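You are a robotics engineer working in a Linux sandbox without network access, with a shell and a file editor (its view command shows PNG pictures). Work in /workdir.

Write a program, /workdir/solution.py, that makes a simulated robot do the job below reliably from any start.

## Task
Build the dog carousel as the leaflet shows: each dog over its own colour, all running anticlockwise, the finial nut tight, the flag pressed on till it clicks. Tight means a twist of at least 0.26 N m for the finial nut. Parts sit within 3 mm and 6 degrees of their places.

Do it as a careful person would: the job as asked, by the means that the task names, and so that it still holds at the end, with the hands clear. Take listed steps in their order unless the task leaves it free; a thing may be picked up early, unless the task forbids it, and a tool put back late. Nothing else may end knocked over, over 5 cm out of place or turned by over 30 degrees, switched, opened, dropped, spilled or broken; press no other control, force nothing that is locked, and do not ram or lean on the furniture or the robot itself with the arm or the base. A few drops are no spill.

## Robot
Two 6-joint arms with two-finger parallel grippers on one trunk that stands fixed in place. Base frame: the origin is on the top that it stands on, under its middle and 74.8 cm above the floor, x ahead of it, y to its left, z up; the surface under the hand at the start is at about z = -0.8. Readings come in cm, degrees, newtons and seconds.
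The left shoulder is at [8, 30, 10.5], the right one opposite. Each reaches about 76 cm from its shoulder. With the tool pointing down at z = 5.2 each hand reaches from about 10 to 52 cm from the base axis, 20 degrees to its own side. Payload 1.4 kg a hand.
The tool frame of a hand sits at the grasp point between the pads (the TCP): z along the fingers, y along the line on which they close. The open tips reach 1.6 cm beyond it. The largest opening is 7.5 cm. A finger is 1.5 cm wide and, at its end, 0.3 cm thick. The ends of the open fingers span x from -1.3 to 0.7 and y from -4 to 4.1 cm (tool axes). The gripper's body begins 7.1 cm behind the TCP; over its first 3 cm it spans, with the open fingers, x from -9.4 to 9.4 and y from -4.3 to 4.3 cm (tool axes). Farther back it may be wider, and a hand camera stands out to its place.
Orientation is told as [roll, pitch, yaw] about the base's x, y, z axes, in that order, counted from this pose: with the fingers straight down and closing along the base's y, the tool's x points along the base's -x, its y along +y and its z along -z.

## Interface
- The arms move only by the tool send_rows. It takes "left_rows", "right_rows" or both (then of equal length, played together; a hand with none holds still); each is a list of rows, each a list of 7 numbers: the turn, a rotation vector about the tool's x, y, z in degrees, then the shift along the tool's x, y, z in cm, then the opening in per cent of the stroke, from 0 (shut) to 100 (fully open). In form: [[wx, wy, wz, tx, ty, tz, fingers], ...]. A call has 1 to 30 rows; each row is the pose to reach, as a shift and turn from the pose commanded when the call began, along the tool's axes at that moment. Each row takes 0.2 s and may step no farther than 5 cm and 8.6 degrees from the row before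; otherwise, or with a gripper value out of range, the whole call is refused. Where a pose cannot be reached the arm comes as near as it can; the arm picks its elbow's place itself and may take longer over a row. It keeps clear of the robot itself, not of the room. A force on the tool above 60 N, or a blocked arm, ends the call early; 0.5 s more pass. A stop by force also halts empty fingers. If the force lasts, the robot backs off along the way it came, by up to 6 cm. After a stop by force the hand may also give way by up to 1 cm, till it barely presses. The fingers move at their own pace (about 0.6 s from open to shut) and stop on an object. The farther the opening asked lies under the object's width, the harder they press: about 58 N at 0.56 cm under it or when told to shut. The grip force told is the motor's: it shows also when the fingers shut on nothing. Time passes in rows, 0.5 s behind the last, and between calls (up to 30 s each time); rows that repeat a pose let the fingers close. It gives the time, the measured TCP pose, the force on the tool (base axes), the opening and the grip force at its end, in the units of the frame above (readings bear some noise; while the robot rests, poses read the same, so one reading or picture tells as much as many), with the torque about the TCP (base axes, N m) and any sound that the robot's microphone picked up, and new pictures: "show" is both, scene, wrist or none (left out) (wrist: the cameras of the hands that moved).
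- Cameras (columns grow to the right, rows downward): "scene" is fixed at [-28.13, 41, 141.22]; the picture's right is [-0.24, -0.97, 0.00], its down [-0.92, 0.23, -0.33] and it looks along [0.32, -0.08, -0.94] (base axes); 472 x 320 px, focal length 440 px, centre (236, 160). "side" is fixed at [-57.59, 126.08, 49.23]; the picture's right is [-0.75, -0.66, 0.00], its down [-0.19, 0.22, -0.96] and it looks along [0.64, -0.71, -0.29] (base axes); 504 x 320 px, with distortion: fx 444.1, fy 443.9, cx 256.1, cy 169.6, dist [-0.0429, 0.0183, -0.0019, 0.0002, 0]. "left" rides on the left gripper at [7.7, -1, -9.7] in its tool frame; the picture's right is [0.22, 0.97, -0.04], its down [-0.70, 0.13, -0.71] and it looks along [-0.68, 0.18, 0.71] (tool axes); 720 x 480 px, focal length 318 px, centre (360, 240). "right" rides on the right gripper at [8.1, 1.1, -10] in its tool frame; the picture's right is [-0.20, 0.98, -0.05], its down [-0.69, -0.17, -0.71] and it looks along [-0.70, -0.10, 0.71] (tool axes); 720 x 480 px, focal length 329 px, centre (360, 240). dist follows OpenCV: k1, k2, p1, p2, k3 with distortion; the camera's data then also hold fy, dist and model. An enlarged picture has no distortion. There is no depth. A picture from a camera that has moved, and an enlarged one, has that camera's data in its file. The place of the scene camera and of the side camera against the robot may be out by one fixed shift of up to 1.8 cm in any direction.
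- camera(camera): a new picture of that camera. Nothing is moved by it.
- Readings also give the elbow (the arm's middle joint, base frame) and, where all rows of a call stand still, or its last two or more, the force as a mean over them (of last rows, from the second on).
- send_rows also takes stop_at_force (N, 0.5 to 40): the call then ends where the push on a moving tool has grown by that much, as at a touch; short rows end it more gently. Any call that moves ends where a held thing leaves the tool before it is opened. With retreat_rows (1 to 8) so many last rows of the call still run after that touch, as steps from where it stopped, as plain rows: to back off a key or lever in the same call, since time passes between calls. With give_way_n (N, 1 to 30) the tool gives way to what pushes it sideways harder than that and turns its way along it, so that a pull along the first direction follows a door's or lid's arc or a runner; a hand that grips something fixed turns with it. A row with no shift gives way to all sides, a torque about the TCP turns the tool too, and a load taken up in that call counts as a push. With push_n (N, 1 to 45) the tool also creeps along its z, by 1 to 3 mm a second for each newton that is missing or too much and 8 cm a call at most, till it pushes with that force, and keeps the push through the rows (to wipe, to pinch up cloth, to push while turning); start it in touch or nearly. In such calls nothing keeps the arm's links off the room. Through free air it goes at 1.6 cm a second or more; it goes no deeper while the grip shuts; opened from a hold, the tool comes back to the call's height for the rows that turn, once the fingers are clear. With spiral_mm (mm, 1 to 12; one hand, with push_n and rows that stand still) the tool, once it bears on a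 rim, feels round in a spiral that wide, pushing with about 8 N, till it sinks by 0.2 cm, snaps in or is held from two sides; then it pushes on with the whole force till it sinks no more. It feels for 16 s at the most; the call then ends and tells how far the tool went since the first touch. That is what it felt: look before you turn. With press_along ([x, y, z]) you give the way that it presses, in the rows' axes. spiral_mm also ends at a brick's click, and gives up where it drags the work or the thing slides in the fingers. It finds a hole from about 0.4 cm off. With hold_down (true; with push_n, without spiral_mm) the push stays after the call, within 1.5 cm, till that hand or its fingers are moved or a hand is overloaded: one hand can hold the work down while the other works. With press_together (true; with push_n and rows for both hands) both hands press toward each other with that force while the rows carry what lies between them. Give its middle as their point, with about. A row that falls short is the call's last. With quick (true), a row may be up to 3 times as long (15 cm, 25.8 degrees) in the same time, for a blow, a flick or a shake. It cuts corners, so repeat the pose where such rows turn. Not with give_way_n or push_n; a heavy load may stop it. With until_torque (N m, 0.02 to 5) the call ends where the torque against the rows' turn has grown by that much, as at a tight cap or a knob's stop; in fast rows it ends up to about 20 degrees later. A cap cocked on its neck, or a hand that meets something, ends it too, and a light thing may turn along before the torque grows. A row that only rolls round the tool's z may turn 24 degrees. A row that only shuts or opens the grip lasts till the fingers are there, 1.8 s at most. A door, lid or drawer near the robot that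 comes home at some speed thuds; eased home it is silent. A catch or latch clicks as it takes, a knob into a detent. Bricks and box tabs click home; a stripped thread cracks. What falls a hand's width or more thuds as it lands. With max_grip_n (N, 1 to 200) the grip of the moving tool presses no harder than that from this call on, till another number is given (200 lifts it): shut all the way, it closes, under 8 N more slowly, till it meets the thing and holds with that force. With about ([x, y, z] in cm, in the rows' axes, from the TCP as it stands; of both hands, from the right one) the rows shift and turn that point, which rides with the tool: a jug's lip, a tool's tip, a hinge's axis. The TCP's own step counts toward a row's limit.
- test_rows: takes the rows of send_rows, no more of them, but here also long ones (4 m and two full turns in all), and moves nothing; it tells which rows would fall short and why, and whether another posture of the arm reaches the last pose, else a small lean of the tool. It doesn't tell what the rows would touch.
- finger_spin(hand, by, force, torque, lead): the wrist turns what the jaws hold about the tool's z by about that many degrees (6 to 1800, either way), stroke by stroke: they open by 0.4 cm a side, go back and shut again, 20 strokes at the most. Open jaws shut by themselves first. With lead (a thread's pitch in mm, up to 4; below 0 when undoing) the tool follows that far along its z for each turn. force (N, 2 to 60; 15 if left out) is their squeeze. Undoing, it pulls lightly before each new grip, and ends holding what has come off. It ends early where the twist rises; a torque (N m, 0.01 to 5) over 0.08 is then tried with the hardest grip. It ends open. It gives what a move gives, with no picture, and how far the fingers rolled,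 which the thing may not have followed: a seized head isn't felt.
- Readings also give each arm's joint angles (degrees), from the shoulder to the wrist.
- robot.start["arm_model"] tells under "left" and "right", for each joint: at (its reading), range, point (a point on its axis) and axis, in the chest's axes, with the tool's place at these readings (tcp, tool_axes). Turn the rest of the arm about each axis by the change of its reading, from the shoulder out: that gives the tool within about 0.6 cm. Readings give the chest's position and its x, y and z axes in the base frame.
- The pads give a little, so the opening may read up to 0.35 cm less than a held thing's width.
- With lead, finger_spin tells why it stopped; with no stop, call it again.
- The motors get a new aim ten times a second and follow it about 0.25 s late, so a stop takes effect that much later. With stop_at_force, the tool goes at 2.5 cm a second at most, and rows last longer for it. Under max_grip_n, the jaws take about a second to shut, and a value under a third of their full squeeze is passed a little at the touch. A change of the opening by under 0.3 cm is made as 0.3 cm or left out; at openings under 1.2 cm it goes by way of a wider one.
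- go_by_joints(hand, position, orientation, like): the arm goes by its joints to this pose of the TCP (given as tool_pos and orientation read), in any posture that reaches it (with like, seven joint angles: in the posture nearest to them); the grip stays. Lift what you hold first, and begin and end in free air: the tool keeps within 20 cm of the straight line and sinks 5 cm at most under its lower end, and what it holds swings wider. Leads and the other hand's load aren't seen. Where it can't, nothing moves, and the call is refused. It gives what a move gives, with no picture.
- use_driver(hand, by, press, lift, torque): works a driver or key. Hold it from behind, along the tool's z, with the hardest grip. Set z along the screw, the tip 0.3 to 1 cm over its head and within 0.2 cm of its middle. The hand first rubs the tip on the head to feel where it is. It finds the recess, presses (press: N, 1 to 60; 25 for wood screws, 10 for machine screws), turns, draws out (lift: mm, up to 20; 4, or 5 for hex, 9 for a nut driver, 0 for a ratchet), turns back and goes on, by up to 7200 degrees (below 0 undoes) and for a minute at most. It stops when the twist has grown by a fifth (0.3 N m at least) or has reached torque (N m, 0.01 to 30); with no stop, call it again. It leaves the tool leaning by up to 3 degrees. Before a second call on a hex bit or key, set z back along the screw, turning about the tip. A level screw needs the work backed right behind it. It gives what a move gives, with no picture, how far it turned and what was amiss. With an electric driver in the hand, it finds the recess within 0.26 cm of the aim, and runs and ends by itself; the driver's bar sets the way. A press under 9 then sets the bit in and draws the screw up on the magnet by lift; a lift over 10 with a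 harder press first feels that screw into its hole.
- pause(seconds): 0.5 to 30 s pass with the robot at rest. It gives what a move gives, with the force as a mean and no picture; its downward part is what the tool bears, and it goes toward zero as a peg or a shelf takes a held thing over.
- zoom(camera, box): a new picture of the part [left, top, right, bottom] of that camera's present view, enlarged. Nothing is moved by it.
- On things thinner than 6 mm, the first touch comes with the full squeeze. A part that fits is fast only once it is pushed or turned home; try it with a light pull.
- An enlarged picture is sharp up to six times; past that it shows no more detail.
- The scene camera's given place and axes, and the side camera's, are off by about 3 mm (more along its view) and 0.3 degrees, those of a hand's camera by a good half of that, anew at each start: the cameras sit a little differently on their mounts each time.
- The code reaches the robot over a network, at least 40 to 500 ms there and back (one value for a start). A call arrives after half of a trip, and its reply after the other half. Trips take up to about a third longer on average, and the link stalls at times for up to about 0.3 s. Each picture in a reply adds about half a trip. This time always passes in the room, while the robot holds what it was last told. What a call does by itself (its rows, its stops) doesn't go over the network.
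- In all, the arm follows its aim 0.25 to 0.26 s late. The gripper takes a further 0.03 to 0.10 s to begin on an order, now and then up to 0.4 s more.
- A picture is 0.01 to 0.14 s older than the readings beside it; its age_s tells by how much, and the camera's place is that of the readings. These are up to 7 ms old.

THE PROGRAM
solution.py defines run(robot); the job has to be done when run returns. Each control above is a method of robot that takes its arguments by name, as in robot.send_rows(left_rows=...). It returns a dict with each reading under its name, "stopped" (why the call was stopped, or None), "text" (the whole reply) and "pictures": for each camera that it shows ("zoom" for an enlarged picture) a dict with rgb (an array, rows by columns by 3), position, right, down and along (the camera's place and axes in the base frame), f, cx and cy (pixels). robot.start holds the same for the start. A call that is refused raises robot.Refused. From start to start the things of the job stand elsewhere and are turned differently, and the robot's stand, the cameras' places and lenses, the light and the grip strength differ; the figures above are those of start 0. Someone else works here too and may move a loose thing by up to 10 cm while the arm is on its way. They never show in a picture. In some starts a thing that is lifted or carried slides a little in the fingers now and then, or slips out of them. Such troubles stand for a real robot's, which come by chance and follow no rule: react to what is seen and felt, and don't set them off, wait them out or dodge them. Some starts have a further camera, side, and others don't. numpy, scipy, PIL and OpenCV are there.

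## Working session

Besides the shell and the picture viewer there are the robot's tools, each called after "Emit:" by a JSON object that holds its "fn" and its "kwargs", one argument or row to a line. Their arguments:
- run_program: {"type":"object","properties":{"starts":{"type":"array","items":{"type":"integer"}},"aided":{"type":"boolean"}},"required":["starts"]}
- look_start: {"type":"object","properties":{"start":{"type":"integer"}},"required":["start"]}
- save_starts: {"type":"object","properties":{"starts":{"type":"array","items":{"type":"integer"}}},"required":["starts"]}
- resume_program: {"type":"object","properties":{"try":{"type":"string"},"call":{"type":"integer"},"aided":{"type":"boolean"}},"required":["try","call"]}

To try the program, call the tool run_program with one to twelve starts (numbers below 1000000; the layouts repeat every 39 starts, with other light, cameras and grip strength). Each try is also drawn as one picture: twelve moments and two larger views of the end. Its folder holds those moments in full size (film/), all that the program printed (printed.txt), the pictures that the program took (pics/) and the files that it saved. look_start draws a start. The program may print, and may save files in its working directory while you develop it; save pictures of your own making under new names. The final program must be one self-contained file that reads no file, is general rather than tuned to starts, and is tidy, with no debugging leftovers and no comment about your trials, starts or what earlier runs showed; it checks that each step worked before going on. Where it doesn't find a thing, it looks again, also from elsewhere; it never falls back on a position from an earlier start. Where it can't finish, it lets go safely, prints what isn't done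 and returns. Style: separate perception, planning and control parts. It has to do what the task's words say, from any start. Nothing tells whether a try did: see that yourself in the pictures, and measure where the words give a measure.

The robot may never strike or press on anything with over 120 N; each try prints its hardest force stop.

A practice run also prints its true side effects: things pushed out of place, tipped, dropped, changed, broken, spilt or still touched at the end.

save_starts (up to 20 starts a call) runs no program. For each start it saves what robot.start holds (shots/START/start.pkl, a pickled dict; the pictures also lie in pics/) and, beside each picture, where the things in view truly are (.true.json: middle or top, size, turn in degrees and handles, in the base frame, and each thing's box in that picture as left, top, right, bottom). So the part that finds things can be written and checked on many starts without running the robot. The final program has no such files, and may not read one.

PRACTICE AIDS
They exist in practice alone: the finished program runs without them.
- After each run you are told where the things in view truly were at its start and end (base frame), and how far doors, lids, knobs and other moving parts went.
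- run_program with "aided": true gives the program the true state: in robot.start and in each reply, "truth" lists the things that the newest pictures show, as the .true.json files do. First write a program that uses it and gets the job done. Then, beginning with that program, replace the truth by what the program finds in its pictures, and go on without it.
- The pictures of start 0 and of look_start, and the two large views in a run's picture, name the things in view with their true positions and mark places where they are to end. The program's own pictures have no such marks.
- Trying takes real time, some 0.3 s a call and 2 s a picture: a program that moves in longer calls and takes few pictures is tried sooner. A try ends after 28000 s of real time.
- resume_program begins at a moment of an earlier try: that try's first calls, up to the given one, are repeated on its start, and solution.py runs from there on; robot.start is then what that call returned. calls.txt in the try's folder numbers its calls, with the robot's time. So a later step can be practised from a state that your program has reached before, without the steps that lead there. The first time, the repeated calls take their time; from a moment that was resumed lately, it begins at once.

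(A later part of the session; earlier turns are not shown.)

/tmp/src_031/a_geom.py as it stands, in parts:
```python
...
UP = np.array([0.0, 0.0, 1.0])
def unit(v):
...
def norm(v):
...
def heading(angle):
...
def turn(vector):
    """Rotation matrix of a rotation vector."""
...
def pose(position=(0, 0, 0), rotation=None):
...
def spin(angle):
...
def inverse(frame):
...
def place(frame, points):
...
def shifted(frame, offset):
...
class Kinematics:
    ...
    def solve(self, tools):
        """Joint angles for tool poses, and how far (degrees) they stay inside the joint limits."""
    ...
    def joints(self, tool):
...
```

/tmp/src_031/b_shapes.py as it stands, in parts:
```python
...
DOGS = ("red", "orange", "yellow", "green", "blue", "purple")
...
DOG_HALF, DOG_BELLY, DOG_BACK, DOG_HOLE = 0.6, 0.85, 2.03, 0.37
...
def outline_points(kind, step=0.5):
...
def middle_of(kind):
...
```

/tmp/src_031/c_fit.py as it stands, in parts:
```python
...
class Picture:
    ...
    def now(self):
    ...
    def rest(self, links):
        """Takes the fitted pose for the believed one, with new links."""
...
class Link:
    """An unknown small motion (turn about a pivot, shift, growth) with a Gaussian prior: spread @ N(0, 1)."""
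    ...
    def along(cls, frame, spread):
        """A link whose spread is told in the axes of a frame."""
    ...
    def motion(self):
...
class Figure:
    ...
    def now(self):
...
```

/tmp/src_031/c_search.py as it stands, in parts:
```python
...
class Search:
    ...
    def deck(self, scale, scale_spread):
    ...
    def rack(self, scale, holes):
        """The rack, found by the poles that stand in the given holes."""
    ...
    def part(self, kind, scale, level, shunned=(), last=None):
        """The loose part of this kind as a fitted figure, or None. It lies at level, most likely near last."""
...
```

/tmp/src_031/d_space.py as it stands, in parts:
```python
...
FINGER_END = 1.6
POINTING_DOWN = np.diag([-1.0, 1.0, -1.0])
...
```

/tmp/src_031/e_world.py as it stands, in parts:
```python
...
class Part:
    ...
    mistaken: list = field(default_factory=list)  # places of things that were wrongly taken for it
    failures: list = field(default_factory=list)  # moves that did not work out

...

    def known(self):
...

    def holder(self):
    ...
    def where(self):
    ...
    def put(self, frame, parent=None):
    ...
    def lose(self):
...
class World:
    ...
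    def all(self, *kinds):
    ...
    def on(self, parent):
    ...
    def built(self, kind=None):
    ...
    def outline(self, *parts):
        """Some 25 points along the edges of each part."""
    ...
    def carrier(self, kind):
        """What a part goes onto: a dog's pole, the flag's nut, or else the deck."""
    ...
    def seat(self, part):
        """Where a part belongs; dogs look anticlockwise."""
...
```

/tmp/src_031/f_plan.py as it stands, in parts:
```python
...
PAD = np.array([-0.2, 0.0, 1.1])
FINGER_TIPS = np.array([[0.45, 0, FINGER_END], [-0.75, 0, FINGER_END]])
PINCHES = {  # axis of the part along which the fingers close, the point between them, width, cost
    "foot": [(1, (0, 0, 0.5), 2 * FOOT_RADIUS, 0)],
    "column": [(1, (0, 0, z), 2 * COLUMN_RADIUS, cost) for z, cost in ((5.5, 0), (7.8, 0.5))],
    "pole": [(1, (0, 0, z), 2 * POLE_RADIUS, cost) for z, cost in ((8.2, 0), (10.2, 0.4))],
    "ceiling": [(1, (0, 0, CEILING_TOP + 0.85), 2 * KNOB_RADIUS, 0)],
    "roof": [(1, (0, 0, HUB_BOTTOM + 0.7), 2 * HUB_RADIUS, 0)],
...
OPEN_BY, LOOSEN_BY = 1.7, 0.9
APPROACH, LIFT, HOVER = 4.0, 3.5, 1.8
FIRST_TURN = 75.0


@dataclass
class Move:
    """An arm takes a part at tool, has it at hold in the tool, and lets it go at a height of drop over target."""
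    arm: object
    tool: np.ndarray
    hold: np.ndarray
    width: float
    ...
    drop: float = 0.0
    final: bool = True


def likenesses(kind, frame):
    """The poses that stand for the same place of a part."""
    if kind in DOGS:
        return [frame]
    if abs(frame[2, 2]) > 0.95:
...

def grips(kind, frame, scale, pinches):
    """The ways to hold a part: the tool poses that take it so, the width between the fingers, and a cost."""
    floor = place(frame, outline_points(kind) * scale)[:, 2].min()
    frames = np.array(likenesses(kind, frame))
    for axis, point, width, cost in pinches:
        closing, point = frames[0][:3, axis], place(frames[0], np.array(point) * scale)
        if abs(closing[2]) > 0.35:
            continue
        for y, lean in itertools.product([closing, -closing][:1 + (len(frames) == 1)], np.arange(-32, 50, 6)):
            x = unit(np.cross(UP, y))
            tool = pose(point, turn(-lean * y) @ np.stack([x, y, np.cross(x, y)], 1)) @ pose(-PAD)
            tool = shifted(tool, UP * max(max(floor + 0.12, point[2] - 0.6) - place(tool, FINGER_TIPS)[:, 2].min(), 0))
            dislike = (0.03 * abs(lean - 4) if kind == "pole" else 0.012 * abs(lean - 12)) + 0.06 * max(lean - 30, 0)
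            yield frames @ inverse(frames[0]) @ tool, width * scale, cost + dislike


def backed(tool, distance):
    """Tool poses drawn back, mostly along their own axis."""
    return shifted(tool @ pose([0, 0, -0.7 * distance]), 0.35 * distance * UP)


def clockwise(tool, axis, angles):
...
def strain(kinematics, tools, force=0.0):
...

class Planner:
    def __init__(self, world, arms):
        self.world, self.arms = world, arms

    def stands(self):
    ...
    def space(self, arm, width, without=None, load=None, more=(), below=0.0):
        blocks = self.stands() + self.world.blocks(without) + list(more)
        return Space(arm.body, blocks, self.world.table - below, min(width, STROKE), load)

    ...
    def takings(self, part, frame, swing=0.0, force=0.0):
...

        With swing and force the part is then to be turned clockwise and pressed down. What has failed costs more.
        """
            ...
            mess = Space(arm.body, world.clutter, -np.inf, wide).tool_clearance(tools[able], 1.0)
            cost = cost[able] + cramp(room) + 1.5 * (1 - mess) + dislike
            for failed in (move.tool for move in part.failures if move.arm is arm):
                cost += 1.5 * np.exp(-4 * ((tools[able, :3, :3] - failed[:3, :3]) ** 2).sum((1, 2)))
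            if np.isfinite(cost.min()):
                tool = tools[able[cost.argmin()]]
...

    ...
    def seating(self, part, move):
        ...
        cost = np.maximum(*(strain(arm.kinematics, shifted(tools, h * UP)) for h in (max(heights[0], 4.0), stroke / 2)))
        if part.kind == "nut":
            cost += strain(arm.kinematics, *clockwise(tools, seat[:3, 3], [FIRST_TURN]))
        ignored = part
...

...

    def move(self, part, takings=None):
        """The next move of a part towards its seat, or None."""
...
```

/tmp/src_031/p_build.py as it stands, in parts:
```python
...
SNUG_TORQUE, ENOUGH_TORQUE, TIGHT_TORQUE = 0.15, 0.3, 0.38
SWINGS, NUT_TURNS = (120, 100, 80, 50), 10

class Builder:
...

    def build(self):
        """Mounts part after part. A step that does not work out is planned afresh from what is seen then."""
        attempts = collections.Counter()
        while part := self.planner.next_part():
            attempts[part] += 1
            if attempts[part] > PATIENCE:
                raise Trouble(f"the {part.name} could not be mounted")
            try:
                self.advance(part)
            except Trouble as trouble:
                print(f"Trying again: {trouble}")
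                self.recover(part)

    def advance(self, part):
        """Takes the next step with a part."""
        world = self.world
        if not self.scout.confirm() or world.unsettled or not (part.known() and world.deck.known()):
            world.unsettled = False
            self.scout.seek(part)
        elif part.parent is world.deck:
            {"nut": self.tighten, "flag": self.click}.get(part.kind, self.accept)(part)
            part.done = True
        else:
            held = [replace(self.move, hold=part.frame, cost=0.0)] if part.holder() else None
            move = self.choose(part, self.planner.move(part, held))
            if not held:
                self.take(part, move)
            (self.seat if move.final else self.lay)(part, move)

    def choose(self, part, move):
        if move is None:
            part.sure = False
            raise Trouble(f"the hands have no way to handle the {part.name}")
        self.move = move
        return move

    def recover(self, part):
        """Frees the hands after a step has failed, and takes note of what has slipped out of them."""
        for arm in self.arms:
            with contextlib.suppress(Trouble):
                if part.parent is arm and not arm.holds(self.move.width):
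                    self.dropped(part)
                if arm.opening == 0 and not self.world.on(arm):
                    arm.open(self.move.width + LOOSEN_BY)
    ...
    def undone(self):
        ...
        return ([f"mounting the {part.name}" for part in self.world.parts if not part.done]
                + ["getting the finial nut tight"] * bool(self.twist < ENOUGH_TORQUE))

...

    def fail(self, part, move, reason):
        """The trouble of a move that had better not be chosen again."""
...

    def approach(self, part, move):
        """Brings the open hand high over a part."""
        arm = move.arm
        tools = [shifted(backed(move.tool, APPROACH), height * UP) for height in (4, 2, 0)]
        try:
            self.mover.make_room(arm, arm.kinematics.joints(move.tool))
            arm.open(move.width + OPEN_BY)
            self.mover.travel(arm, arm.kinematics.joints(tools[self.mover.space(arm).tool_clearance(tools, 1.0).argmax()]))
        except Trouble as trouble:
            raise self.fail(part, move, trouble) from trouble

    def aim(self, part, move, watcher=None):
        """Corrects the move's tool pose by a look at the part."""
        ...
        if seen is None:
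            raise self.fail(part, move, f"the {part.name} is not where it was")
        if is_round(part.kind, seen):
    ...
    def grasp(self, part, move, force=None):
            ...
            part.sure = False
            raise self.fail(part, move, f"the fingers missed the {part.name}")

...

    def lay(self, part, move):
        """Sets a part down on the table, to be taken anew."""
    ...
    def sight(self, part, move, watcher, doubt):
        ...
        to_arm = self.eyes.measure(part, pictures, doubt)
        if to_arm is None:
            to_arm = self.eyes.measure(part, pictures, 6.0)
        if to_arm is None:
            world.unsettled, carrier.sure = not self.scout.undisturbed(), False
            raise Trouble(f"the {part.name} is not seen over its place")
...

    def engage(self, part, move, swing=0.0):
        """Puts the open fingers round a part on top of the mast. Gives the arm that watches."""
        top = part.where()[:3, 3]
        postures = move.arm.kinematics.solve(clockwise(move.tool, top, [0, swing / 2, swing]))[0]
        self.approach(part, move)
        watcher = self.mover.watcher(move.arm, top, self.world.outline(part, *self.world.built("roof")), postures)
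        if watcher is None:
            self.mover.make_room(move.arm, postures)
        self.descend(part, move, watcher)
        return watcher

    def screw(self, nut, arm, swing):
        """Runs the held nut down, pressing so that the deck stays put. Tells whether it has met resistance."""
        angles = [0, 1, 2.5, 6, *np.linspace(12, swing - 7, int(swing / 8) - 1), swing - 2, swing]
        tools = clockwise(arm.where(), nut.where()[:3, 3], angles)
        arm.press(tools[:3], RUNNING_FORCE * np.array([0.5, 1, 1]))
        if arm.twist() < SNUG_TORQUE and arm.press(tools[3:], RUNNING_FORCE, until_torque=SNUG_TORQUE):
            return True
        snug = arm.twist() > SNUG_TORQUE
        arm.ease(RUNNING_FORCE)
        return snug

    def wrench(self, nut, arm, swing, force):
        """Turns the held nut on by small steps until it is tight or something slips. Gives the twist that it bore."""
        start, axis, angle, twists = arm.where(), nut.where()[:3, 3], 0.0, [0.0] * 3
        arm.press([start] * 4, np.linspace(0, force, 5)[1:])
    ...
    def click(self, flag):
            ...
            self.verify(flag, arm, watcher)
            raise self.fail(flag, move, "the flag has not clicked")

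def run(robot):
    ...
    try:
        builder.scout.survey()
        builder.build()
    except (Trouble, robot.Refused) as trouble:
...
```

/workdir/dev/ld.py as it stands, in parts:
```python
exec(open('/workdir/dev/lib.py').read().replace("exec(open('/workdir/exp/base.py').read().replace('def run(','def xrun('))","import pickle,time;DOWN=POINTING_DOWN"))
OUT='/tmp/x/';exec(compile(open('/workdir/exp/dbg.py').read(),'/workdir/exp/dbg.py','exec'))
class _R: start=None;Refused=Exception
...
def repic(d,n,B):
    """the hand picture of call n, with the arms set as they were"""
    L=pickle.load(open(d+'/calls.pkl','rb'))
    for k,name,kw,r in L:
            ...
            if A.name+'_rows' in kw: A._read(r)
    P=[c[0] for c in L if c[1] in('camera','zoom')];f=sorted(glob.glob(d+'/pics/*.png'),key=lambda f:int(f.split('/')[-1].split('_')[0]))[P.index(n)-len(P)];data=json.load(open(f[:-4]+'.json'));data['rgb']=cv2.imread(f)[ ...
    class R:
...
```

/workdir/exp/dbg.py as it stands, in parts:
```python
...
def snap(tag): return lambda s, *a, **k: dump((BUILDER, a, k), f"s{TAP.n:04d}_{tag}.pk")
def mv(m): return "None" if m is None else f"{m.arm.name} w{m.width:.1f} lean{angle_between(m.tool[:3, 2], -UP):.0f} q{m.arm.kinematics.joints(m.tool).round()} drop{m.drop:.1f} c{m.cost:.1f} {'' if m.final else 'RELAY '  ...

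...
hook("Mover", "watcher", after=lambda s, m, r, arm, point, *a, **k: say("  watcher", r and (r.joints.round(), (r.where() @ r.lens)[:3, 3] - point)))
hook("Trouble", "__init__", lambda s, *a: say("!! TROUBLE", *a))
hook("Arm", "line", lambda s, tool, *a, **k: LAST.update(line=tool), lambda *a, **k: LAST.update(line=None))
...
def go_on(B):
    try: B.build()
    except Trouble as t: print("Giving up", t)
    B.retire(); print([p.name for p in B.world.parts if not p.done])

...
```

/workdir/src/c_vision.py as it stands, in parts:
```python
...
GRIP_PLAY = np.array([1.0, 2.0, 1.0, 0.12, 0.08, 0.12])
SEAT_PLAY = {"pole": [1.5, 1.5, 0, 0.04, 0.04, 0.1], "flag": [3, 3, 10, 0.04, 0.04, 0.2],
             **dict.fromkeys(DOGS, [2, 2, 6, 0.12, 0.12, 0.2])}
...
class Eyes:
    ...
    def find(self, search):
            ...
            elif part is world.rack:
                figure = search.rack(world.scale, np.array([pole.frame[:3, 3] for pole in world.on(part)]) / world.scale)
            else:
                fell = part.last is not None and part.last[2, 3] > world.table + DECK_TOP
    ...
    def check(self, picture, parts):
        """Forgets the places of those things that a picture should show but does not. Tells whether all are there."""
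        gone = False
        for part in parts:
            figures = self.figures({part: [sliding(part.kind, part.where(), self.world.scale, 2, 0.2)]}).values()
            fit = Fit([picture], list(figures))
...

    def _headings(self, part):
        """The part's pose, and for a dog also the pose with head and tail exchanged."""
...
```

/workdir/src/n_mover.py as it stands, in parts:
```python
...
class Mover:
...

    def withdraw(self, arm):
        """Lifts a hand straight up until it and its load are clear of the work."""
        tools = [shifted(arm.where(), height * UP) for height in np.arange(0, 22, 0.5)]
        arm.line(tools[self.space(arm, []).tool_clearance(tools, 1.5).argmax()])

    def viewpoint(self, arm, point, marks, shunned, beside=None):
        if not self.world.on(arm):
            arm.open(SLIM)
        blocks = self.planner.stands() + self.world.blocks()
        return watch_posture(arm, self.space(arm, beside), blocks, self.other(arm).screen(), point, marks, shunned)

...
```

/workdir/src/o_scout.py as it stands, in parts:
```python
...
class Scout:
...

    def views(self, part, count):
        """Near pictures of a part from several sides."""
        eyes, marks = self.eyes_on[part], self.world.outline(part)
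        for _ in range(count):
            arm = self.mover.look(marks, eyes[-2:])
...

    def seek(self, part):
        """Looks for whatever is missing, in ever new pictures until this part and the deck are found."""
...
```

```bash
cd /workdir && export OMP_NUM_THREADS=1 && python3 - <<'E'
exec(open('dev/ed.py').read())
between('src/f_plan.py','def grips(','def backed(','''def grips(kind, frame, scale, pinches):
    """The ways to hold a part: the tool poses that take it so, the width between the fingers, and a cost."""
    floor = place(frame, outline_points(kind) * scale)[:, 2].min()
    frames = np.array(likenesses(kind, frame))
    rolls = (0, -12, 12) if len(frames) == 1 and kind not in DOGS + ("pole",) else (0,)
    for (axis, point, width, cost), roll in itertools.product(pinches, rolls):
        closing, point = (frames[0] @ spin(roll))[:3, axis], place(frames[0], np.array(point) * scale)
        if abs(closing[2]) > 0.35:
            continue
        lowest = max(floor + 0.12 + abs(closing[2]) * (width + OPEN_BY + 0.5) / 2, point[2] - 0.6)
        for y, lean in itertools.product([closing, -closing][:1 + (len(frames) == 1)], np.arange(-32, 50, 6)):
            x = unit(np.cross(UP, y))
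            tool = pose(point, turn(-lean * y) @ np.stack([x, y, np.cross(x, y)], 1)) @ pose(-PAD)
            tool = shifted(tool, UP * max(lowest - place(tool, FINGER_TIPS)[:, 2].min(), 0))
            dislike = (0.03 * abs(lean - 4) if kind == "pole" else 0.012 * abs(lean - 12)) + 0.06 * max(lean - 30, 0)
            yield frames @ inverse(frames[0]) @ tool, width * scale, cost + dislike + 0.15 * abs(roll)


''')
edit('src/f_plan.py','''class Planner:
''','''def aversion(part, arm, tools):
    """The cost of tool poses for being like those in which the arm has failed with the part."""
    return sum(1.5 * np.exp(-((tools - failed) ** 2 * [4, 4, 4, 0.02]).sum((1, 2)))
               for other, failed in part.failures if other is arm)


class Planner:
''','''        blocks = self.stands() + self.world.blocks(without) + list(more)
''','''        roots = [Block.post(pose(other.kinematics.base), 5.5 + ARM_GAP, 0, 20) for other in self.arms if other is not arm]
        blocks = self.stands() + roots + self.world.blocks(without) + list(more)
''',''' and pressed down. What has failed costs more.''',''' and pressed down.''','''1.5 * (1 - mess) + dislike
            for failed in (move.tool for move in part.failures if move.arm is arm):
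                cost += 1.5 * np.exp(-4 * ((tools[able, :3, :3] - failed[:3, :3]) ** 2).sum((1, 2)))
''','''1.5 * (1 - mess) + dislike + aversion(part, arm, tools[able])
''','''        if part.kind == "nut":
            cost += strain''','''        cost += aversion(part, arm, tools)
        if part.kind == "nut":
            cost += strain''')
edit('src/e_world.py','# moves that did not work out','# arms and tool poses with which it did not work out')
E
cat > /tmp/t3.py <<'E'
exec(open('/workdir/dev/ld.py').read())
for f in ('runs/031_start2/k1370_flag.pk','runs/031_start2/k1451_flag.pk','runs/031_start13/k1001_nut.pk','runs/031_start12/k1447_flag.pk'):
    B=load(f);p=B.planner.next_part();p.failures=[];print(f,at(p.where()))
    for k in range(4):
        t=time.time();m=B.planner.move(p);print('  ',mv(m),round(time.time()-t,1))
        if not m:break
        p.failures.append((m.arm,m.tool))
E
python3 /tmp/t3.py
cat > /tmp/t4.py <<'E'
exec(open('/workdir/dev/ld.py').read())
TURNS=np.array([pose(rotation=turn(lean*heading(a))@turn(yaw*UP)@POINTING_DOWN) for lean in (8,20,35,50,65) for a in range(0,360,30) for yaw in range(0,360,30)])
TIP=np.array([[x,y,FINGER_END] for x in(-.75,.5) for y in(-.28,.28)])
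def best(B,dog,tools,way,w):
    W=B.world;out=9;own=blocks_of(dog.kind,W.seat(dog),W.scale)
    for A in B.arms:
        st=[tools,shifted(tools,-.6*way),backed(shifted(tools,-.6*way),3)]
        c=np.max([strain(A.kinematics,s) for s in st],0);k=np.flatnonzero(np.isfinite(c))
        k=k[Space(A.body,own,-np.inf,w).tool_clearance(tools[k],.1)>-.12]
        if len(k):out=min(out,(c[k]+cramp(np.min([B.planner.space(A,w,dog).tool_clearance(s[k],1.3) for s in st],0),.2)).min())
    return out
for s in (3,4,6,8,10,11,13,14,2):
  for tag in('ceiling','end'):
    B=load(sorted(glob.glob(f'runs/031_start{s}/k*_{tag}.pk'))[0]);W=B.world;o=[]
    for dog in W.all(*DOGS):
        F=W.seat(dog);r=[]
        for sg in(1,-1):
            b=9
            for x,z in((-1.4,1.45),(1.85,2.5)):
                side=sg*np.sign(x);way=-side*F[:3,1];pt=place(F,np.array([x,side*DOG_HALF,z])*W.scale)
                c=TIP@TURNS[:,:3,:3].transpose(0,2,1);T=TURNS.copy();T[:,:3,3]=pt-c[np.arange(len(c)),(c@way).argmax(1)]
                b=min(b,best(B,dog,T,way,0))
            r.append(b)
        b=9
        for side in(1,-1):
            way=-side*F[:3,1];pt=place(F,np.array([-.05,side*DOG_HALF,1.4])*W.scale);T=[]
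            for y,lean,roll in itertools.product((F[:3,0],-F[:3,0]),range(-80,81,5),(-15,0,15)):
                x=unit(np.cross(UP,y));R=turn(roll*way)@turn(lean*y)@np.stack([x,y,np.cross(x,y)],1);c=FINGER_TIPS@R.T;T.append(pose(pt-c[(c@way).argmax()],R))
            b=min(b,best(B,dog,np.array(T),way,2.3))
        o.append('%.0f/%.0f/%.0f'%(*r,b))
    print(s,tag,*o)
E
python3 /tmp/t4.py
```

```text
runs/031_start2/k1370_flag.pk [15.91 30.88  1.22]y-174t90.0
   None 0.2
runs/031_start2/k1451_flag.pk [14.78 30.74  1.22]y103t90.0
   None 0.1
runs/031_start13/k1001_nut.pk [13.02 39.95  0.4 ]y0
   left w2.8 lean28 q[-32. -27. 151.  64. 114. 103.] drop0.0 c3.5  0.2
   left w2.8 lean22 q[-41. -26. 150.  64. 107. 109.] drop0.0 c4.6  0.2
   left w2.8 lean22 q[-65. -31. 152.  61.  65. -98.] drop0.0 c4.9  0.2
   left w2.8 lean28 q[-32. -27. 151.  64. 114. 103.] drop0.0 c5.8  0.2
runs/031_start12/k1447_flag.pk [15.35 11.97  1.17]y-125t90.0
   right w1.5 lean16 q[ 83.  30.  90.  43.  87. -65.] drop0.0 c2.9  0.6
   left w1.5 lean30 q[ 79. -23. 147.  42. 118.  39.] drop0.0 c4.4  0.6
   right w1.5 lean16 q[ 83.  30.  90.  43.  87. -65.] drop0.0 c4.4  0.6
   left w1.5 lean30 q[ 79. -23. 147.  42. 118.  39.] drop0.0 c5.9  0.6
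3 ceiling 9/1/9 0/1/3 0/0/1 0/0/0 0/0/1 1/0/9
3 end 9/9/9 1/2/9 1/1/1 1/1/3 1/0/1 1/0/9
4 ceiling 0/0/1 0/0/0 0/0/0 0/0/1 2/0/9 0/0/1
4 end 1/0/3 0/0/1 1/1/1 1/0/1 3/1/9 1/1/1
6 ceiling 0/0/1 0/0/1 0/0/1 1/0/9 0/0/1 0/0/0
6 end 1/0/1 1/0/1 1/0/1 2/1/9 1/1/1 1/0/3
8 ceiling 0/0/1 0/0/1 1/0/9 1/1/9 0/0/1 0/0/0
8 end 1/0/9 1/0/1 1/1/9 1/1/9 0/0/1 0/0/1
10 ceiling 0/0/1 0/0/0 0/0/1 0/0/1 0/0/1 1/0/1
10 end 0/1/1 0/0/1 1/0/1 1/1/2 1/0/1 1/0/9
11 ceiling 0/0/1 0/0/1 0/0/1 0/0/0 0/0/1 0/0/1
11 end 1/0/1 1/0/1 0/1/1 0/0/2 1/0/1 1/1/9
13 ceiling 9/0/9 0/1/2 0/0/1 1/0/1 0/0/1 0/0/1
13 end 9/1/9 2/9/9 1/0/1 1/0/4 1/1/2 1/1/1
14 ceiling 0/0/1 1/0/9 0/0/1 0/0/0 0/0/1 0/0/1
14 end 1/0/1 2/1/9 0/1/1 1/0/2 1/0/1 1/1/1
2 ceiling 0/0/0 0/0/1 0/0/1 0/0/1 1/0/1 0/0/1
2 end 1/0/1 0/0/1 1/1/9 0/0/1 1/0/9 0/1/1
```

```bash
cd /workdir && export OMP_NUM_THREADS=1 && sed -n 262,372p src/c_fit.py; dev/lg runs/031_start7 'measure purple' 200 | head -14; ls runs/031_start7/s08*sight* runs/031_start7/s09*sight* | xargs -n1 basename | tr '\n' ' '
```

```text
    def search(self, pixels, reach):
        """Offset along its normal, and strength (0 to 1), of the best border near each edge pixel."""
        span = int(reach) + 4
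        offsets = np.arange(-span, span + 1)
        line = pixels[:, None] + offsets[:, None] * self.normal[:, None]
        side = (self.normal[:, ::-1] * [1, -1])[:, None]
        rgb = sum(self.picture.sample(line + k * side) for k in (-1.5, 0, 1.5)) / 3
        smooth = ndimage.gaussian_filter1d(rgb, 0.7, axis=1)
        change = smooth[:, 4:-2] - smooth[:, 2:-4]
        change = change - 0.5 * change.mean(-1, keepdims=True)
        slope = np.linalg.norm(change, axis=-1)
        colours = self.picture.colours(smooth)
        like = np.zeros((2,) + rgb.shape[:2])
        for k, paint in itertools.product((0, 1), np.unique(self.paints[self.paints != NOTHING])):
            rows = self.paints[:, k] == paint
            like[k, rows] = self.picture.palette.likeness(paint, *(c[rows] for c in colours))
        before = np.where(self.paints[:, :1] == NOTHING, 1 - 0.6 * like[1], like[0])[:, :-6]
        after = np.where(self.paints[:, 1:] == NOTHING, 1 - 0.6 * like[0], like[1])[:, 6:]
        strength = slope ** 2 / (slope ** 2 + (0.05 * self.picture.level) ** 2) * np.sqrt(before * after + 0.003)
        peak = (slope[:, 1:-1] >= slope[:, :-2]) & (slope[:, 1:-1] >= slope[:, 2:])
        score = strength[:, 1:-1] * peak * slope[:, 1:-1] ** 0.3 * np.exp(-0.7 * (offsets[4:-4] / reach) ** 2)
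        rows, best = np.arange(len(pixels)), score.argmax(1) + 1
        left, top, right = (slope[rows, best + k] for k in (-1, 0, 1))
        fraction = np.clip(0.5 * (right - left) / np.maximum(2 * top - left - right, 1e-6), -0.5, 0.5)
        return offsets[best + 3] + fraction, strength[rows, best] * peak[rows, best - 1]


class Fit:
    """Moves links until the figures' edges lie on those in the pictures."""

    def __init__(self, pictures, figures):
        self.pictures, self.figures = pictures, figures
        self.links = list({id(k): k for item in pictures + figures for k in item.links}.values())
        self.cuts = np.cumsum([len(link.state) for link in self.links])
        self.information = np.zeros((self.cuts[-1],) * 2)

    def state(self):
        return np.concatenate([link.state for link in self.links])

    def set_state(self, state):
        for link, part in zip(self.links, np.split(state, self.cuts[:-1])):
            link.state = part.copy()

    def edges(self):
        return [e for e in (Edges(p, self.figures) for p in self.pictures) if len(e.owner) >= 4]

    def explore(self, rounds=5, count=1200, widest=1.0):
        """Random search within the priors, from coarse to fine, for where the colours agree."""
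        random = np.random.default_rng(0)
        root = widest * np.eye(self.cuts[-1])
        for _ in range(rounds):
            state, views = self.state(), self.edges()
            steps = np.vstack([0 * state, random.normal(size=(count, len(state))) @ root.T])
            score, scatter = -0.002 * ((state + steps) ** 2).sum(1), 0.0
            for edges in views:
                pixels, _, slope = edges.linearised(self.links)
                pick = random.permutation(len(pixels))[:200]
                shifts = (slope[pick] @ steps.T).transpose(2, 0, 1)
                scatter = max(scatter, shifts.std())
                blur = float(np.clip(0.3 * shifts.std(), 1.5, max(0.25 * pixels.std(0).max(), 1.5)))
                score = score + edges.contrast((pick, pixels[pick] + shifts), blur) / len(views)
            best = steps[np.argsort(-score)[:30]]
            self.set_state(state + best[0])
            if scatter < 3.0:
                break
            away = best - best[0]
            root = np.linalg.cholesky(0.5 * away.T @ away / len(best) + 0.02 * root @ root.T)
        return self

    def refine(self, reaches=(8, 5, 3, 2.5)):
        """Robust least squares on the distances to the borders found near the expected edges."""
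        for reach in reaches:
            views, start = self.edges(), self.state()
            for figure in self.figures:
                figure.expected = figure.found = 0
            if not views:
                break
            rows, misses, weights, slack, noise = [], [], [], [], []
            for edges in views:
                pixels, depth, slope = edges.linearised(self.links)
                fine = np.hypot(1.0, 0.015 * edges.picture.f / depth)
                miss, strength = edges.search(pixels, reach * float(np.median(fine)))
                rows.append((edges.normal[:, :, None] * slope).sum(1))
                misses.append(miss)
                weights.append(strength)
                slack.append(fine)
                noise.append(0.35 * fine * max(1.0, math.sqrt(strength.sum() / 40)))
            rows, miss, strength, slack, noise = (np.concatenate(x) for x in (rows, misses, weights, slack, noise))
            step = 0 * start
            for width in np.geomspace(0.8 * reach, max(0.2 * reach, 0.6), 6):
                left = (miss - rows @ step) / slack
                weight = strength / (1 + (left / width) ** 2) ** 2 / noise ** 2
                self.information = rows.T @ (weight[:, None] * rows)
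                step = np.linalg.solve(self.information + np.eye(len(start)), rows.T @ (weight * miss) - start)
            self.set_state(start + step)
            agree = (np.abs(miss - rows @ step) < 1.3 * slack) & (strength > 0.2)
            owner = np.concatenate([edges.owner for edges in views])
            for index, figure in enumerate(self.figures):
                figure.expected, figure.found = int((owner == index).sum()), int(agree[owner == index].sum())
        return self


def support_of(figures):
    return sum(figure.found for figure in figures) / max(sum(figure.expected for figure in figures), 8)


def sliding(kind, frame, scale, angle, distance):
    """The freedom of a thing to slide and turn on the table."""
    pivot = place(frame, middle_of(kind) * scale)
    return Link(pivot, [0, 0, 0 if is_round(kind, frame) else angle, distance, distance, 0])
895 measure purple .14 n133 g2 p2 d[-1.05 -.19 -.02 -.02 -.04 .19] deck 264/313[-.87 .03 -.04] pole 353/430 hand[-.13 -.06 -.29]
895 measure purple .13 n149 g2 p2 d[.26 3.54 -2.05 -.1 .09 .02] deck 258/313[-.85 .05 -.05] pole 355/429 hand[-.11 -.07 -.29]
905 measure purple .12 n140 g2 p2 d[-3.01 -.85 -.13 .04 -.1 -.07] deck 251/314[.7 -. .03] pole 352/421 hand[-.03 -.12 -.32]
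905 measure purple .22 n152 g2 p2 d[-1.37 -11.79 178.77 -.09 .13 .49] deck 231/313[1.33 -.01 .06] pole 359/427 hand[-.03 -.11 -.33]
917 measure purple .14 n139 g2 p2 d[-2.58 -1.15 -.02 .11 -.22 .02] deck 242/310[.65 -.08 .02] pole 345/417 hand[.02 -.1 -.31]
917 measure purple .30 n118 g2 p2 d[10.8 10.88 .89 -.32 .41 .84] deck 260/308[.14 -.1 .02] pole 359/434 hand[. -.1 -.3]
928 measure purple .10 n140 g2 p2 d[-1.52 -.37 -.05 .06 -.13 .04] deck 268/313[.14 -.1 .03] pole 348/406 hand[.01 -.14 -.3]
928 measure purple .10 n127 g2 p2 d[-2.52 .32 1.07 -.09 .04 -.13] deck 267/313[.14 -.14 .04] pole 349/407 hand[-.02 -.13 -.3]
936 measure purple .14 n140 g2 p2 d[-2.25 -.98 -.02 .11 -.22 .] deck 259/312[.03 -.03 .05] pole 347/420 hand[-.03 -.14 -.3]
936 measure purple .15 n130 g2 p2 d[-2.14 -.53 1.9 -.12 .07 .06] deck 259/312[.04 -.04 .06] pole 353/425 hand[-.04 -.12 -.3]
948 measure purple .15 n141 g2 p2 d[-2.68 -1.19 -. .11 -.23 -.01] deck 251/306[.19 -.03 .13] pole 343/402 hand[-.03 -.15 -.29]
948 measure purple .36 n126 g2 p2 d[-1.81 .35 -1.7 -.19 .28 .44] deck 198/307[2.32 -.03 .15] pole 345/417 hand[-.03 -.12 -.31]
952 measure purple .91 n114 g1 p2 d[3.39 2.12 .62 -.09 .1 .15] deck 189/314[.56 .05 -.01] pole 343/421 hand[-.19 -.05 -.38]
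s0837_sight.pk s0841_sight.pk s0893_sight.pk s0903_sight.pk s0915_sight.pk s0926_sight.pk s0934_sight.pk s0946_sight.pk s0950_sight.pk s0999_sight.pk 
```

```bash
cd /workdir && export OMP_NUM_THREADS=1 && python3 - <<'E'
exec(open('dev/ed.py').read())
edit('src/c_vision.py','''SEAT_PLAY =''','''GRIP_SLIDE = np.array([3.0, 12.0, 3.0, 0.7, 0.15, 0.7])
SEAT_PLAY =''','''    def _headings(self, part):''','''    def find_in_hand(self, part, pictures):
        """Fits by itself a held part that may have slid far in the fingers."""
        arm = part.parent

        def links(_):
            return {arm: pictures[0].links, part: [Link.along(arm.where() @ pose(PAD), GRIP_SLIDE)]}

        support, figures = self._fit(part, self._headings(part), pictures, links, 5)
        if support > SEEN:
            part.put(inverse(pictures[0].links[0].motion()) @ figures[part].now(), arm)

    def _headings(self, part):''','''                figure = search.rack(world.scale, np.array([pole.frame[:3, 3] for pole in world.on(part)]) / world.scale)
''','''                holes = [pole.frame[:3, 3] / world.scale for pole in world.on(part)]
                figure = holes and search.rack(world.scale, np.array(holes))
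''','''        gone = False
        for part in parts:
''','''        gone = False
        for part in [part for part in parts if part is not self.world.rack or self.world.on(part)]:
''')
edit('src/p_build.py','''        if to_arm is None:
            to_arm = self.eyes.measure(part, pictures, 6.0)
''','''        if to_arm is None:
            self.eyes.find_in_hand(part, pictures)
            to_arm = self.eyes.measure(part, pictures, 4.0)
''')
E
cat > /tmp/t5.py <<'E'
exec(open('/workdir/dev/ld.py').read())
d='runs/031_start7'
L=pickle.load(open(d+'/calls.pkl','rb'));P=[c[0] for c in L if c[1] in('camera','zoom')];F=sorted(glob.glob(d+'/pics/*.png'),key=lambda f:int(f.split('/')[-1].split('_')[0]))
def data(n):
    f=F[P.index(n)-len(P)];x=json.load(open(f[:-4]+'.json'));x['rgb']=cv2.imread(f)[...,::-1];return x
for n in (893,903,915,926,934,946):
    B,a,k=load(f'{d}/s{n:04d}_sight.pk');part,move,watcher=a[:3]
    class R:
        def camera(s,camera):return {'pictures':{camera:data(n+1)}}
        def zoom(s,camera,box):return {'pictures':{'zoom':data(n+2)}}
    B.eyes.robot=R();ps=B.pictures(move.arm,watcher,part,B.world.carrier(part.kind))
    B.eyes.find_in_hand(part,ps);B.eyes.measure(part,ps,4.)
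E
python3 /tmp/t5.py | cut -c1-170
```

```text
[0 1s c1]   find_in_hand purple 0.89 n116 g2 p2 d[ 0.8   1.51 -0.66 -0.28  0.34  0.48] hand[-0.04  0.03 -0.1 ]
[0 3s c3]   measure purple 0.90 n107 g2 p2 d[ 0.6   0.33 -0.35 -0.04  0.12 -0.05] deck 264/313[-0.85  0.06 -0.05] pole 365/437 hand[-0.1  -0.06 -0.29]
[0 4s c4]   find_in_hand purple 0.97 n117 g2 p2 d[ 0.84  1.57 -0.8  -0.21  0.33  0.49] hand[ 0.04 -0.01 -0.08]
[0 6s c6]   measure purple 0.91 n117 g2 p2 d[ 0.87  0.23 -0.39 -0.03  0.11 -0.03] deck 257/312[0.67 0.01 0.04] pole 368/433 hand[-0.01 -0.11 -0.32]
[0 7s c7]   find_in_hand purple 0.95 n119 g2 p2 d[ 0.95  1.49 -0.91 -0.18  0.33  0.48] hand[ 0.06  0.   -0.1 ]
[0 9s c9]   measure purple 0.94 n117 g2 p2 d[ 0.73  0.16 -0.13 -0.04  0.12 -0.05] deck 255/308[ 0.16 -0.07  0.02] pole 358/434 hand[ 0.03 -0.09 -0.31]
[0 10s c10]   find_in_hand purple 0.94 n111 g2 p2 d[ 0.89  1.56 -0.78 -0.19  0.31  0.49] hand[ 0.06 -0.01 -0.08]
[0 12s c12]   measure purple 0.88 n108 g2 p2 d[ 0.72  0.26 -0.4  -0.04  0.11 -0.04] deck 263/312[ 0.18 -0.11  0.04] pole 358/415 hand[ 0.   -0.12 -0.3 ]
[0 13s c13]   find_in_hand purple 0.95 n111 g2 p2 d[ 0.87  1.5  -0.79 -0.2   0.32  0.52] hand[ 0.04  0.   -0.07]
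[0 16s c16]   measure purple 0.90 n111 g2 p2 d[ 0.94  0.03 -0.21 -0.05  0.13 -0.06] deck 260/314[ 0.08 -0.01  0.06] pole 364/434 hand[-0.01 -0.11 -0.3 ]
[0 16s c16]   find_in_hand purple 0.97 n112 g2 p2 d[ 0.9   1.56 -1.03 -0.2   0.33  0.5 ] hand[ 0.03  0.01 -0.08]
[0 18s c18]   measure purple 0.93 n118 g2 p2 d[ 0.78  0.21 -0.22 -0.05  0.13 -0.05] deck 247/305[ 0.28 -0.02  0.17] pole 351/415 hand[-0.   -0.1  -0.29]
```

```bash
cd /workdir && export OMP_NUM_THREADS=1 && python3 - <<'E'
exec(open('dev/ed.py').read())
edit('src/f_plan.py','''FIRST_TURN = 75.0
''','''FIRST_TURN = 75.0
DOG_ENDS = [(-1.4, 1.45), (1.85, 2.5)]  # x and z of the places on rump and head where a fingertip may push
STAND_OFF, SHOVE = 0.5, 5.0
LEANINGS = np.array([pose(rotation=turn(lean * heading(side)) @ turn(yaw * UP) @ POINTING_DOWN)
                     for lean in (8, 20, 35, 50, 65) for side in range(0, 360, 30) for yaw in range(0, 360, 30)])
''','''lets it go at a height of drop over target."""''','''lets it go at a height of drop over target.

    With a push, the fingers stay shut and go on from tool by that much.
    """''','''    final: bool = True
''','''    final: bool = True
    push: np.ndarray = None


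def cheapest(moves):
    return min(moves, key=lambda move: move.cost, default=None)
''','''    return sum(1.5 * np.exp(-((tools - failed) ** 2 * [4, 4, 4, 0.02]).sum((1, 2)))
               for other, failed in part.failures if other is arm)
''','''    times = sum(np.exp(-((tools - failed) ** 2 * [4, 4, 4, 0.02]).sum((1, 2))) for other, failed in part.failures if other is arm)
    return np.where(times < 2.8, 1.5 * times, np.inf)
''')
between('src/f_plan.py','    def move(self, part, takings=None):',None,'''    def pushings(self, part, point, push):
        """For each arm the best way to set the shut fingertips before a point of a part and to push it on."""
        tips = np.vstack([FINGER_TIPS + [0, y, 0] for y in (-0.28, 0.28)]) @ LEANINGS[:, :3, :3].transpose(0, 2, 1)
        tools = LEANINGS.copy()
        tools[:, :3, 3] = point - STAND_OFF * unit(push) - tips[np.arange(len(tips)), (tips @ push).argmax(1)]
        before = [backed(tools, far) for far in (0, 2, APPROACH)]
        stages = before + [shifted(tools, STAND_OFF * unit(push) + share * push) for share in (0.5, 1)]
        for arm in self.arms:
            cost = np.max([strain(arm.kinematics, stage) for stage in stages], 0) + aversion(part, arm, tools)
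            own = Space(arm.body, blocks_of(part.kind, part.where(), self.world.scale), self.world.table - 0.25, 0.0)
            able, space = np.flatnonzero(np.isfinite(cost)), self.space(arm, 0.0, part, below=1.0)
            for stage in before:
                able = able[own.tool_clearance(stage[able], STAND_OFF) > STAND_OFF - 0.12]
            cost = cost[able] + cramp(np.min([space.tool_clearance(stage[able], 1.3) for stage in stages], 0))
            if np.isfinite(cost).any():
                tool = tools[able[cost.argmin()]]
                yield Move(arm, tool, inverse(tool) @ part.where(), 0.0, float(cost.min()), push=push)

    def straightening(self, dog):
        """The push on rump or head that turns a mounted dog towards its right heading, or None."""
        frame, skew, moves = dog.where(), np.radians(np.clip(self.world.skew(dog), -25, 25)), []
        for x, z in DOG_ENDS:
            point = place(frame, np.array([x, np.sign(x * skew) * DOG_HALF, z]) * self.world.scale)
            moves += self.pushings(dog, point, -x * skew * frame[:3, 1])
        return cheapest(moves)

    def shoving(self, part):
        """The push that brings a loose part to where it can be taken, or None."""
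        world, frame, moves = self.world, part.where(), []
        edge = place(frame, outline_points(part.kind) * world.scale)
        middle = np.append(place(frame, np.array(PINCHES[part.kind][0][1]) * world.scale)[:2], edge[:, 2].min() + 0.4)
        for way in map(heading, range(0, 360, 30)):
            track = edge + np.linspace(0, SHOVE, 6)[:, None, None] * way
            room = np.min([block.distance(track).min(1) for block in self.stands() + world.blocks(part) + world.clutter], 0)
            if room.min() >= min(room[0] - 0.05, 1.0):
                behind = (middle - edge[np.abs((edge - middle) @ np.cross(UP, way)) < 1.0]) @ way
                onward = cheapest(self.takings(part, shifted(frame, SHOVE * way)))
                moves += [replace(move, cost=move.cost + (onward.cost if onward else 20) - min(room[-1], 3.0))
                          for move in self.pushings(part, middle - behind.max() * way, SHOVE * way)]
        return cheapest(moves)

    def move(self, part, takings=None):
        """The next move of a part towards its seat, or None."""
        takings = takings or self.takings(part, part.where())
        if takings:
            return self.direct(part, takings) or self.relay(part, takings)
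        return None if part.parent else self.shoving(part)
''')
between('src/n_mover.py','    def withdraw','    def viewpoint','''    def withdraw(self, arm):
        """Takes a hand straight up, or an empty one back from under something, until it is clear of the work."""
        space, ways = self.space(arm, []), []
        for way in [UP] if self.world.on(arm) else [UP, -arm.where()[:3, 2]]:
            tools = [shifted(arm.where(), far * way) for far in np.arange(0, 22, 0.5)]
            room = space.tool_clearance(tools, 1.5)
            ways.append((room[:room.argmax() + 1].min() + 0.1 * room.max(), tools[room.argmax()]))
        arm.line(max(ways, key=lambda way: way[0])[1])

''')
edit('src/o_scout.py','''    def views(self, part, count):
        """Near pictures of a part from several sides."""
        eyes, marks = self.eyes_on[part], self.world.outline(part)
''','''    def views(self, part, count):
        """Near pictures of a part, and of what it sits on, from new sides."""
        eyes, marks = self.eyes_on[part.parent or part], self.world.outline(part)
''','''    def seek(self, part):''','''    def audit(self, dogs):
        """Measures from all sides how the mounted dogs are turned."""
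        if not self.world.deck.known():
            self.seek(self.world.deck)
        pictures = []
        for picture in (picture for dog in dogs for picture in self.views(dog, 1)):
            if self.eyes.locate(self.world.deck, [picture]) is None:
                raise Trouble("the carousel is not where it was")
            picture.rest([Link(self.world.deck.where()[:3, 3], ARM_ERROR / 3)])
            pictures.append(picture)
        for dog in dogs:
            near = sorted(pictures, key=lambda picture: unit(picture.frame[:3, 3] - dog.where()[:3, 3]) @ dog.where()[:3, 1])
            if near and not self.eyes.inspect(dog, near[:3], [dog.where() @ spin(angle) for angle in (-14, 14)]):
                self.eyes.inspect(dog, near[:3], [dog.where() @ spin(angle) for angle in range(30, 340, 20)])

    def seek(self, part):''')
f='src/p_build.py'
between(f,'    def build(self):','    def advance','''    def build(self):
        self.scout.survey()
        for end in ("ceiling", None):
            self.assemble(end)
            self.trim()

    def assemble(self, end):
        """Mounts part after part. A step that does not work out is planned afresh from what is seen then."""
        attempts = collections.Counter()
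        while (part := self.planner.next_part()) and part.kind != end:
            attempts[part] += 1
            if attempts[part] > PATIENCE:
                raise Trouble(f"the {part.name} could not be mounted")
            with self.trying(part):
                self.advance(part)

    def trim(self):
        """Turns those dogs straight that have gone askew on their poles."""
        dogs = [self.world.built(colour)[0] for colour in DOGS]
        for _ in range(3):
            with self.trying(self.world.deck):
                for dog in dogs:
                    dog.sure = True
                self.scout.audit(dogs)
                for dog in 3 * dogs:
                    if self.askew(dog, ASKEW) and (move := self.planner.straightening(dog)):
                        with self.trying(dog):
                            self.straighten(dog, self.choose(dog, move))
                if all(dog.known() and dog.sure for dog in dogs):
                    return

    def askew(self, part, limit):
        return part.kind in DOGS and part.done and part.known() and abs(self.world.skew(part)) > limit

    @contextlib.contextmanager
    def trying(self, part):
        try:
            yield
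        except Trouble as trouble:
            print(f"Trying again: {trouble}")
            self.recover(part)

''')
edit(f,'''            if not held:
                self.take(part, move)
            (self.seat if move.final else self.lay)(part, move)
''','''            if move.push is not None:
                self.shove(part, move)
                return
            if not held:
                self.take(part, move)
            (self.seat if move.final else self.lay)(part, move)
''','''        """Frees the hands after a step has failed, and takes note of what has slipped out of them."""
''','''        """Frees the hands after a step has failed, and takes note of the move and of what has slipped out."""
        if self.move and not self.world.unsettled:
            tool = self.move.target @ inverse(self.move.hold) if part.holder() else self.move.tool
            part.failures.append((self.move.arm, tool))
''','''                if arm.opening == 0 and not self.world.on(arm):''','''                if arm.opening == 0 and not self.world.on(arm) and self.move.push is None:''',
'''                + ["getting the finial nut tight"]''','''                + [f"turning the {part.name} straight" for part in self.world.parts if self.askew(part, 6.0)]
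                + ["getting the finial nut tight"]''',
'raise self.fail(part, move, f"the {part.name} is not where it was")','raise Trouble(f"the {part.name} is not where it was")',
'raise self.fail(part, move, f"the fingers missed the {part.name}")','raise Trouble(f"the fingers missed the {part.name}")',
'raise self.fail(flag, move, "the flag has not clicked")','raise Trouble("the flag has not clicked")',
'''        builder.scout.survey()
''','','''SWINGS, NUT_TURNS =''','''ASKEW = 3.5
SWINGS, NUT_TURNS =''','''    def lay(self, part, move):''','''    def shove(self, part, move):
        """Pushes a part along the table, to be sought and taken anew."""
        self.approach(part, move)
        self.descend(part, move)
        move.arm.settle(move.tool, 0.1)
        for far in np.linspace(0, STAND_OFF + SHOVE, 5)[1:]:
            move.arm.settle(shifted(move.tool, far * unit(move.push)), pace=0.4, tries=1)
        part.put(shifted(part.where(), move.push))
        part.lose()
        move.arm.line(shifted(arm.where(), APPROACH * UP - STAND_OFF * unit(move.push)))

    def lay(self, part, move):''')
between(f,'    def fail(self','    def aim(','''    def approach(self, part, move):
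        """Brings the ready hand high over a part."""
        arm = move.arm
        self.mover.make_room(arm, arm.kinematics.joints(move.tool))
        arm.open((move.width + OPEN_BY) * (move.push is None))
        tools = [shifted(backed(move.tool, APPROACH), height * UP) for height in range(5)]
        room = np.minimum.accumulate(self.mover.space(arm).tool_clearance(tools, 1.0))
        self.mover.travel(arm, arm.kinematics.joints(tools[(room > room[0] - 0.1).sum() - 1]))

''')
between(f,'    def engage(self','    def screw(','''    def engage(self, part, move, swing=0.0):
        """Brings the fingers to a mounted part. Gives the arm that watches."""
        middle = place(part.where(), middle_of(part.kind))
        postures = move.arm.kinematics.solve(clockwise(move.tool, middle, [0, swing / 2, swing]))[0]
        marks = self.world.outline(part, *([self.world.deck] if part.kind in DOGS else self.world.built("roof")))
        self.approach(part, move)
        watcher = self.mover.watcher(move.arm, middle, marks, [move.arm.joints, *postures])
        if watcher is None:
            self.mover.make_room(move.arm, postures)
        self.descend(part, move, watcher)
        return watcher

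    def straighten(self, dog, move):
        """Turns a dog on its pole with the fingertips, by small steps and a look after each."""
        arm, sense, reach = move.arm, np.sign(self.world.skew(dog)), STAND_OFF - 0.2
        watcher = self.engage(dog, move)
        arm.settle(move.tool, 0.1)
        while (left := sense * self.world.skew(dog)) > 1.3 and reach < STAND_OFF + norm(move.push) + 0.5:
            reach += np.clip(0.015 * left, 0.07, 0.25)
            arm.settle(shifted(move.tool, reach * unit(move.push)), 0.08, tries=2)
            self.verify(dog, arm, watcher)
        arm.line(move.tool)
        arm.line(backed(move.tool, APPROACH))

''')
edit('exp/dbg.py','''    try: B.build()
    except Trouble as t: print("Giving up", t)
    B.retire(); print([p.name for p in B.world.parts if not p.done])''','''    try:
        for end in ("ceiling", None)[bool(B.world.built("ceiling") or B.world.all("ceiling")[0].parent):]: B.assemble(end); B.trim()
    except Trouble as t: print("Giving up", t)
    B.retire(); print(B.undone())''',"{'' if m.final else 'RELAY ' + at(m.target)}","{'' if m.final else 'RELAY ' + at(m.target)}{'' if m.push is None else f'PUSH {m.push}'}",
'''hook("Trouble"''','''hook("Builder", "trim", lambda s: (say("== ADVANCE trim"), dump(s, f"k{TAP.n:04d}_trim.pk")))
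hook("Scout", "audit", after=lambda s, m, r, dogs: say("  audit", *[f"{d.kind} {s.world.skew(d):.1f}" for d in dogs]))
hook("Trouble"''')
E
python3 /tmp/t3.py; cat exp/pushpics.py exp/r5.py exp/r6.py | head -50
```

```text
runs/031_start2/k1370_flag.pk [15.91 30.88  1.22]y-174t90.0
   left w0.0 lean35 q[-28.   1. 141.  66. 108.  60.] drop0.0 c-0.6 PUSH [ 2.5  -4.33  0.  ] 2.3
   left w0.0 lean35 q[-10.  -2. 143.  63. 114.  49.] drop0.0 c-0.4 PUSH [ 2.5  -4.33  0.  ] 2.3
   left w0.0 lean50 q[-44.  18. 133.  73. 103.  75.] drop0.0 c-0.1 PUSH [ 2.5  -4.33  0.  ] 2.3
   left w0.0 lean35 q[ -37.   -5.  144.   70.   80. -107.] drop0.0 c0.4 PUSH [ 2.5  -4.33  0.  ] 2.3
runs/031_start2/k1451_flag.pk [14.78 30.74  1.22]y103t90.0
   left w0.0 lean35 q[-19.   1. 141.  67. 103.  68.] drop0.0 c-2.0 PUSH [ 2.5  -4.33  0.  ] 1.4
   left w0.0 lean50 q[-36.  17. 136.  73.  97.  80.] drop0.0 c-1.8 PUSH [ 2.5  -4.33  0.  ] 1.5
   left w0.0 lean20 q[-20. -11. 146.  60.  99.  35.] drop0.0 c-1.2 PUSH [ 2.5  -4.33  0.  ] 1.5
   left w0.0 lean35 q[-19.  -4. 143.  71. 103.  98.] drop0.0 c-1.2 PUSH [ 2.5  -4.33  0.  ] 1.5
runs/031_start13/k1001_nut.pk [13.02 39.95  0.4 ]y0
   left w2.8 lean28 q[-32. -27. 151.  64. 114. 103.] drop0.0 c3.5  0.1
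   left w2.8 lean22 q[-41. -26. 150.  64. 107. 109.] drop0.0 c4.6  0.1
   left w2.8 lean22 q[-65. -31. 152.  61.  65. -98.] drop0.0 c4.9  0.1
   left w2.8 lean28 q[-32. -27. 151.  64. 114. 103.] drop0.0 c5.8  0.1
runs/031_start12/k1447_flag.pk [15.35 11.97  1.17]y-125t90.0
   right w1.5 lean16 q[ 83.  30.  90.  43.  87. -65.] drop0.0 c2.9  0.5
   left w1.5 lean30 q[ 79. -23. 147.  42. 118.  39.] drop0.0 c4.4  0.6
   right w1.5 lean16 q[ 83.  30.  90.  43.  87. -65.] drop0.0 c4.4  0.6
   left w1.5 lean30 q[ 79. -23. 147.  42. 118.  39.] drop0.0 c5.9  0.6
def _push(self, arm):
    w = self.world; flag = w.all("flag")[0]; other = self.mover.other(arm); ims = []
    around = np.vstack([w.outline(flag, w.all("nut")[0]) + d for d in (0, UP)])
    def pic(t):
        im = np.vstack([cv2.resize(np.uint8(np.clip(p.rgb[..., ::-1] * 150 / p.level, 0, 255)), (360, 240))[:, 60:300] for p in (self.eyes.hand(other, around), self.eyes.hand(arm, around))])
        im = np.ascontiguousarray(im); cv2.putText(im, t, (4, 18), 0, .6, (0, 255, 255), 2); ims.append(im)
    start, force, arm.clicked = arm.where(), 0.0, False
    pic("0")
    while force < 42 and start[2, 3] - arm.where()[2, 3] < 0.8 + 0.03 * force:
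        force += 3.0
        if arm.press([start] * 2, [force - 1.5, force]): break
        if force in (6, 15, 24, 33, 42): pic(f"{force:.0f}" + "c" * arm.clicked)
    cv2.imwrite(f"o{TAP.n:04d}_push.jpg", np.hstack(ims))
    arm.ease(force)
    return arm.clicked
Builder.push = _push
def resumed(B):
    W = B.world; W.unsettled = False; B.scout = Scout(W, B.eyes, B.mover); B.move = None; B.twist = 0.
    B.eyes.cameras = CAMS
    for a in B.arms: a.clicked = False
    for p in W.all():
        p.socket, p.sure, p.done, p.mistaken, p.failures = p.slot, True, p.parent is W.deck, [], []
    W.all("nut")[0].sure = False
    go_on(B)
CAMS = {'scene': {'f': 276.1, 'cx': 236.0, 'cy': 160.0}, 'right': {'f': 328.2, 'cx': 360.0, 'cy': 240.0}, 'left': {'f': 387.0, 'cx': 360.0, 'cy': 240.0}, 'side': {'f': 420.2, 'cx': 242.1, 'cy': 156.4}}
Builder.tighten = lambda s, nut: None
PATIENCE = 5
PATIENCE = 3
```

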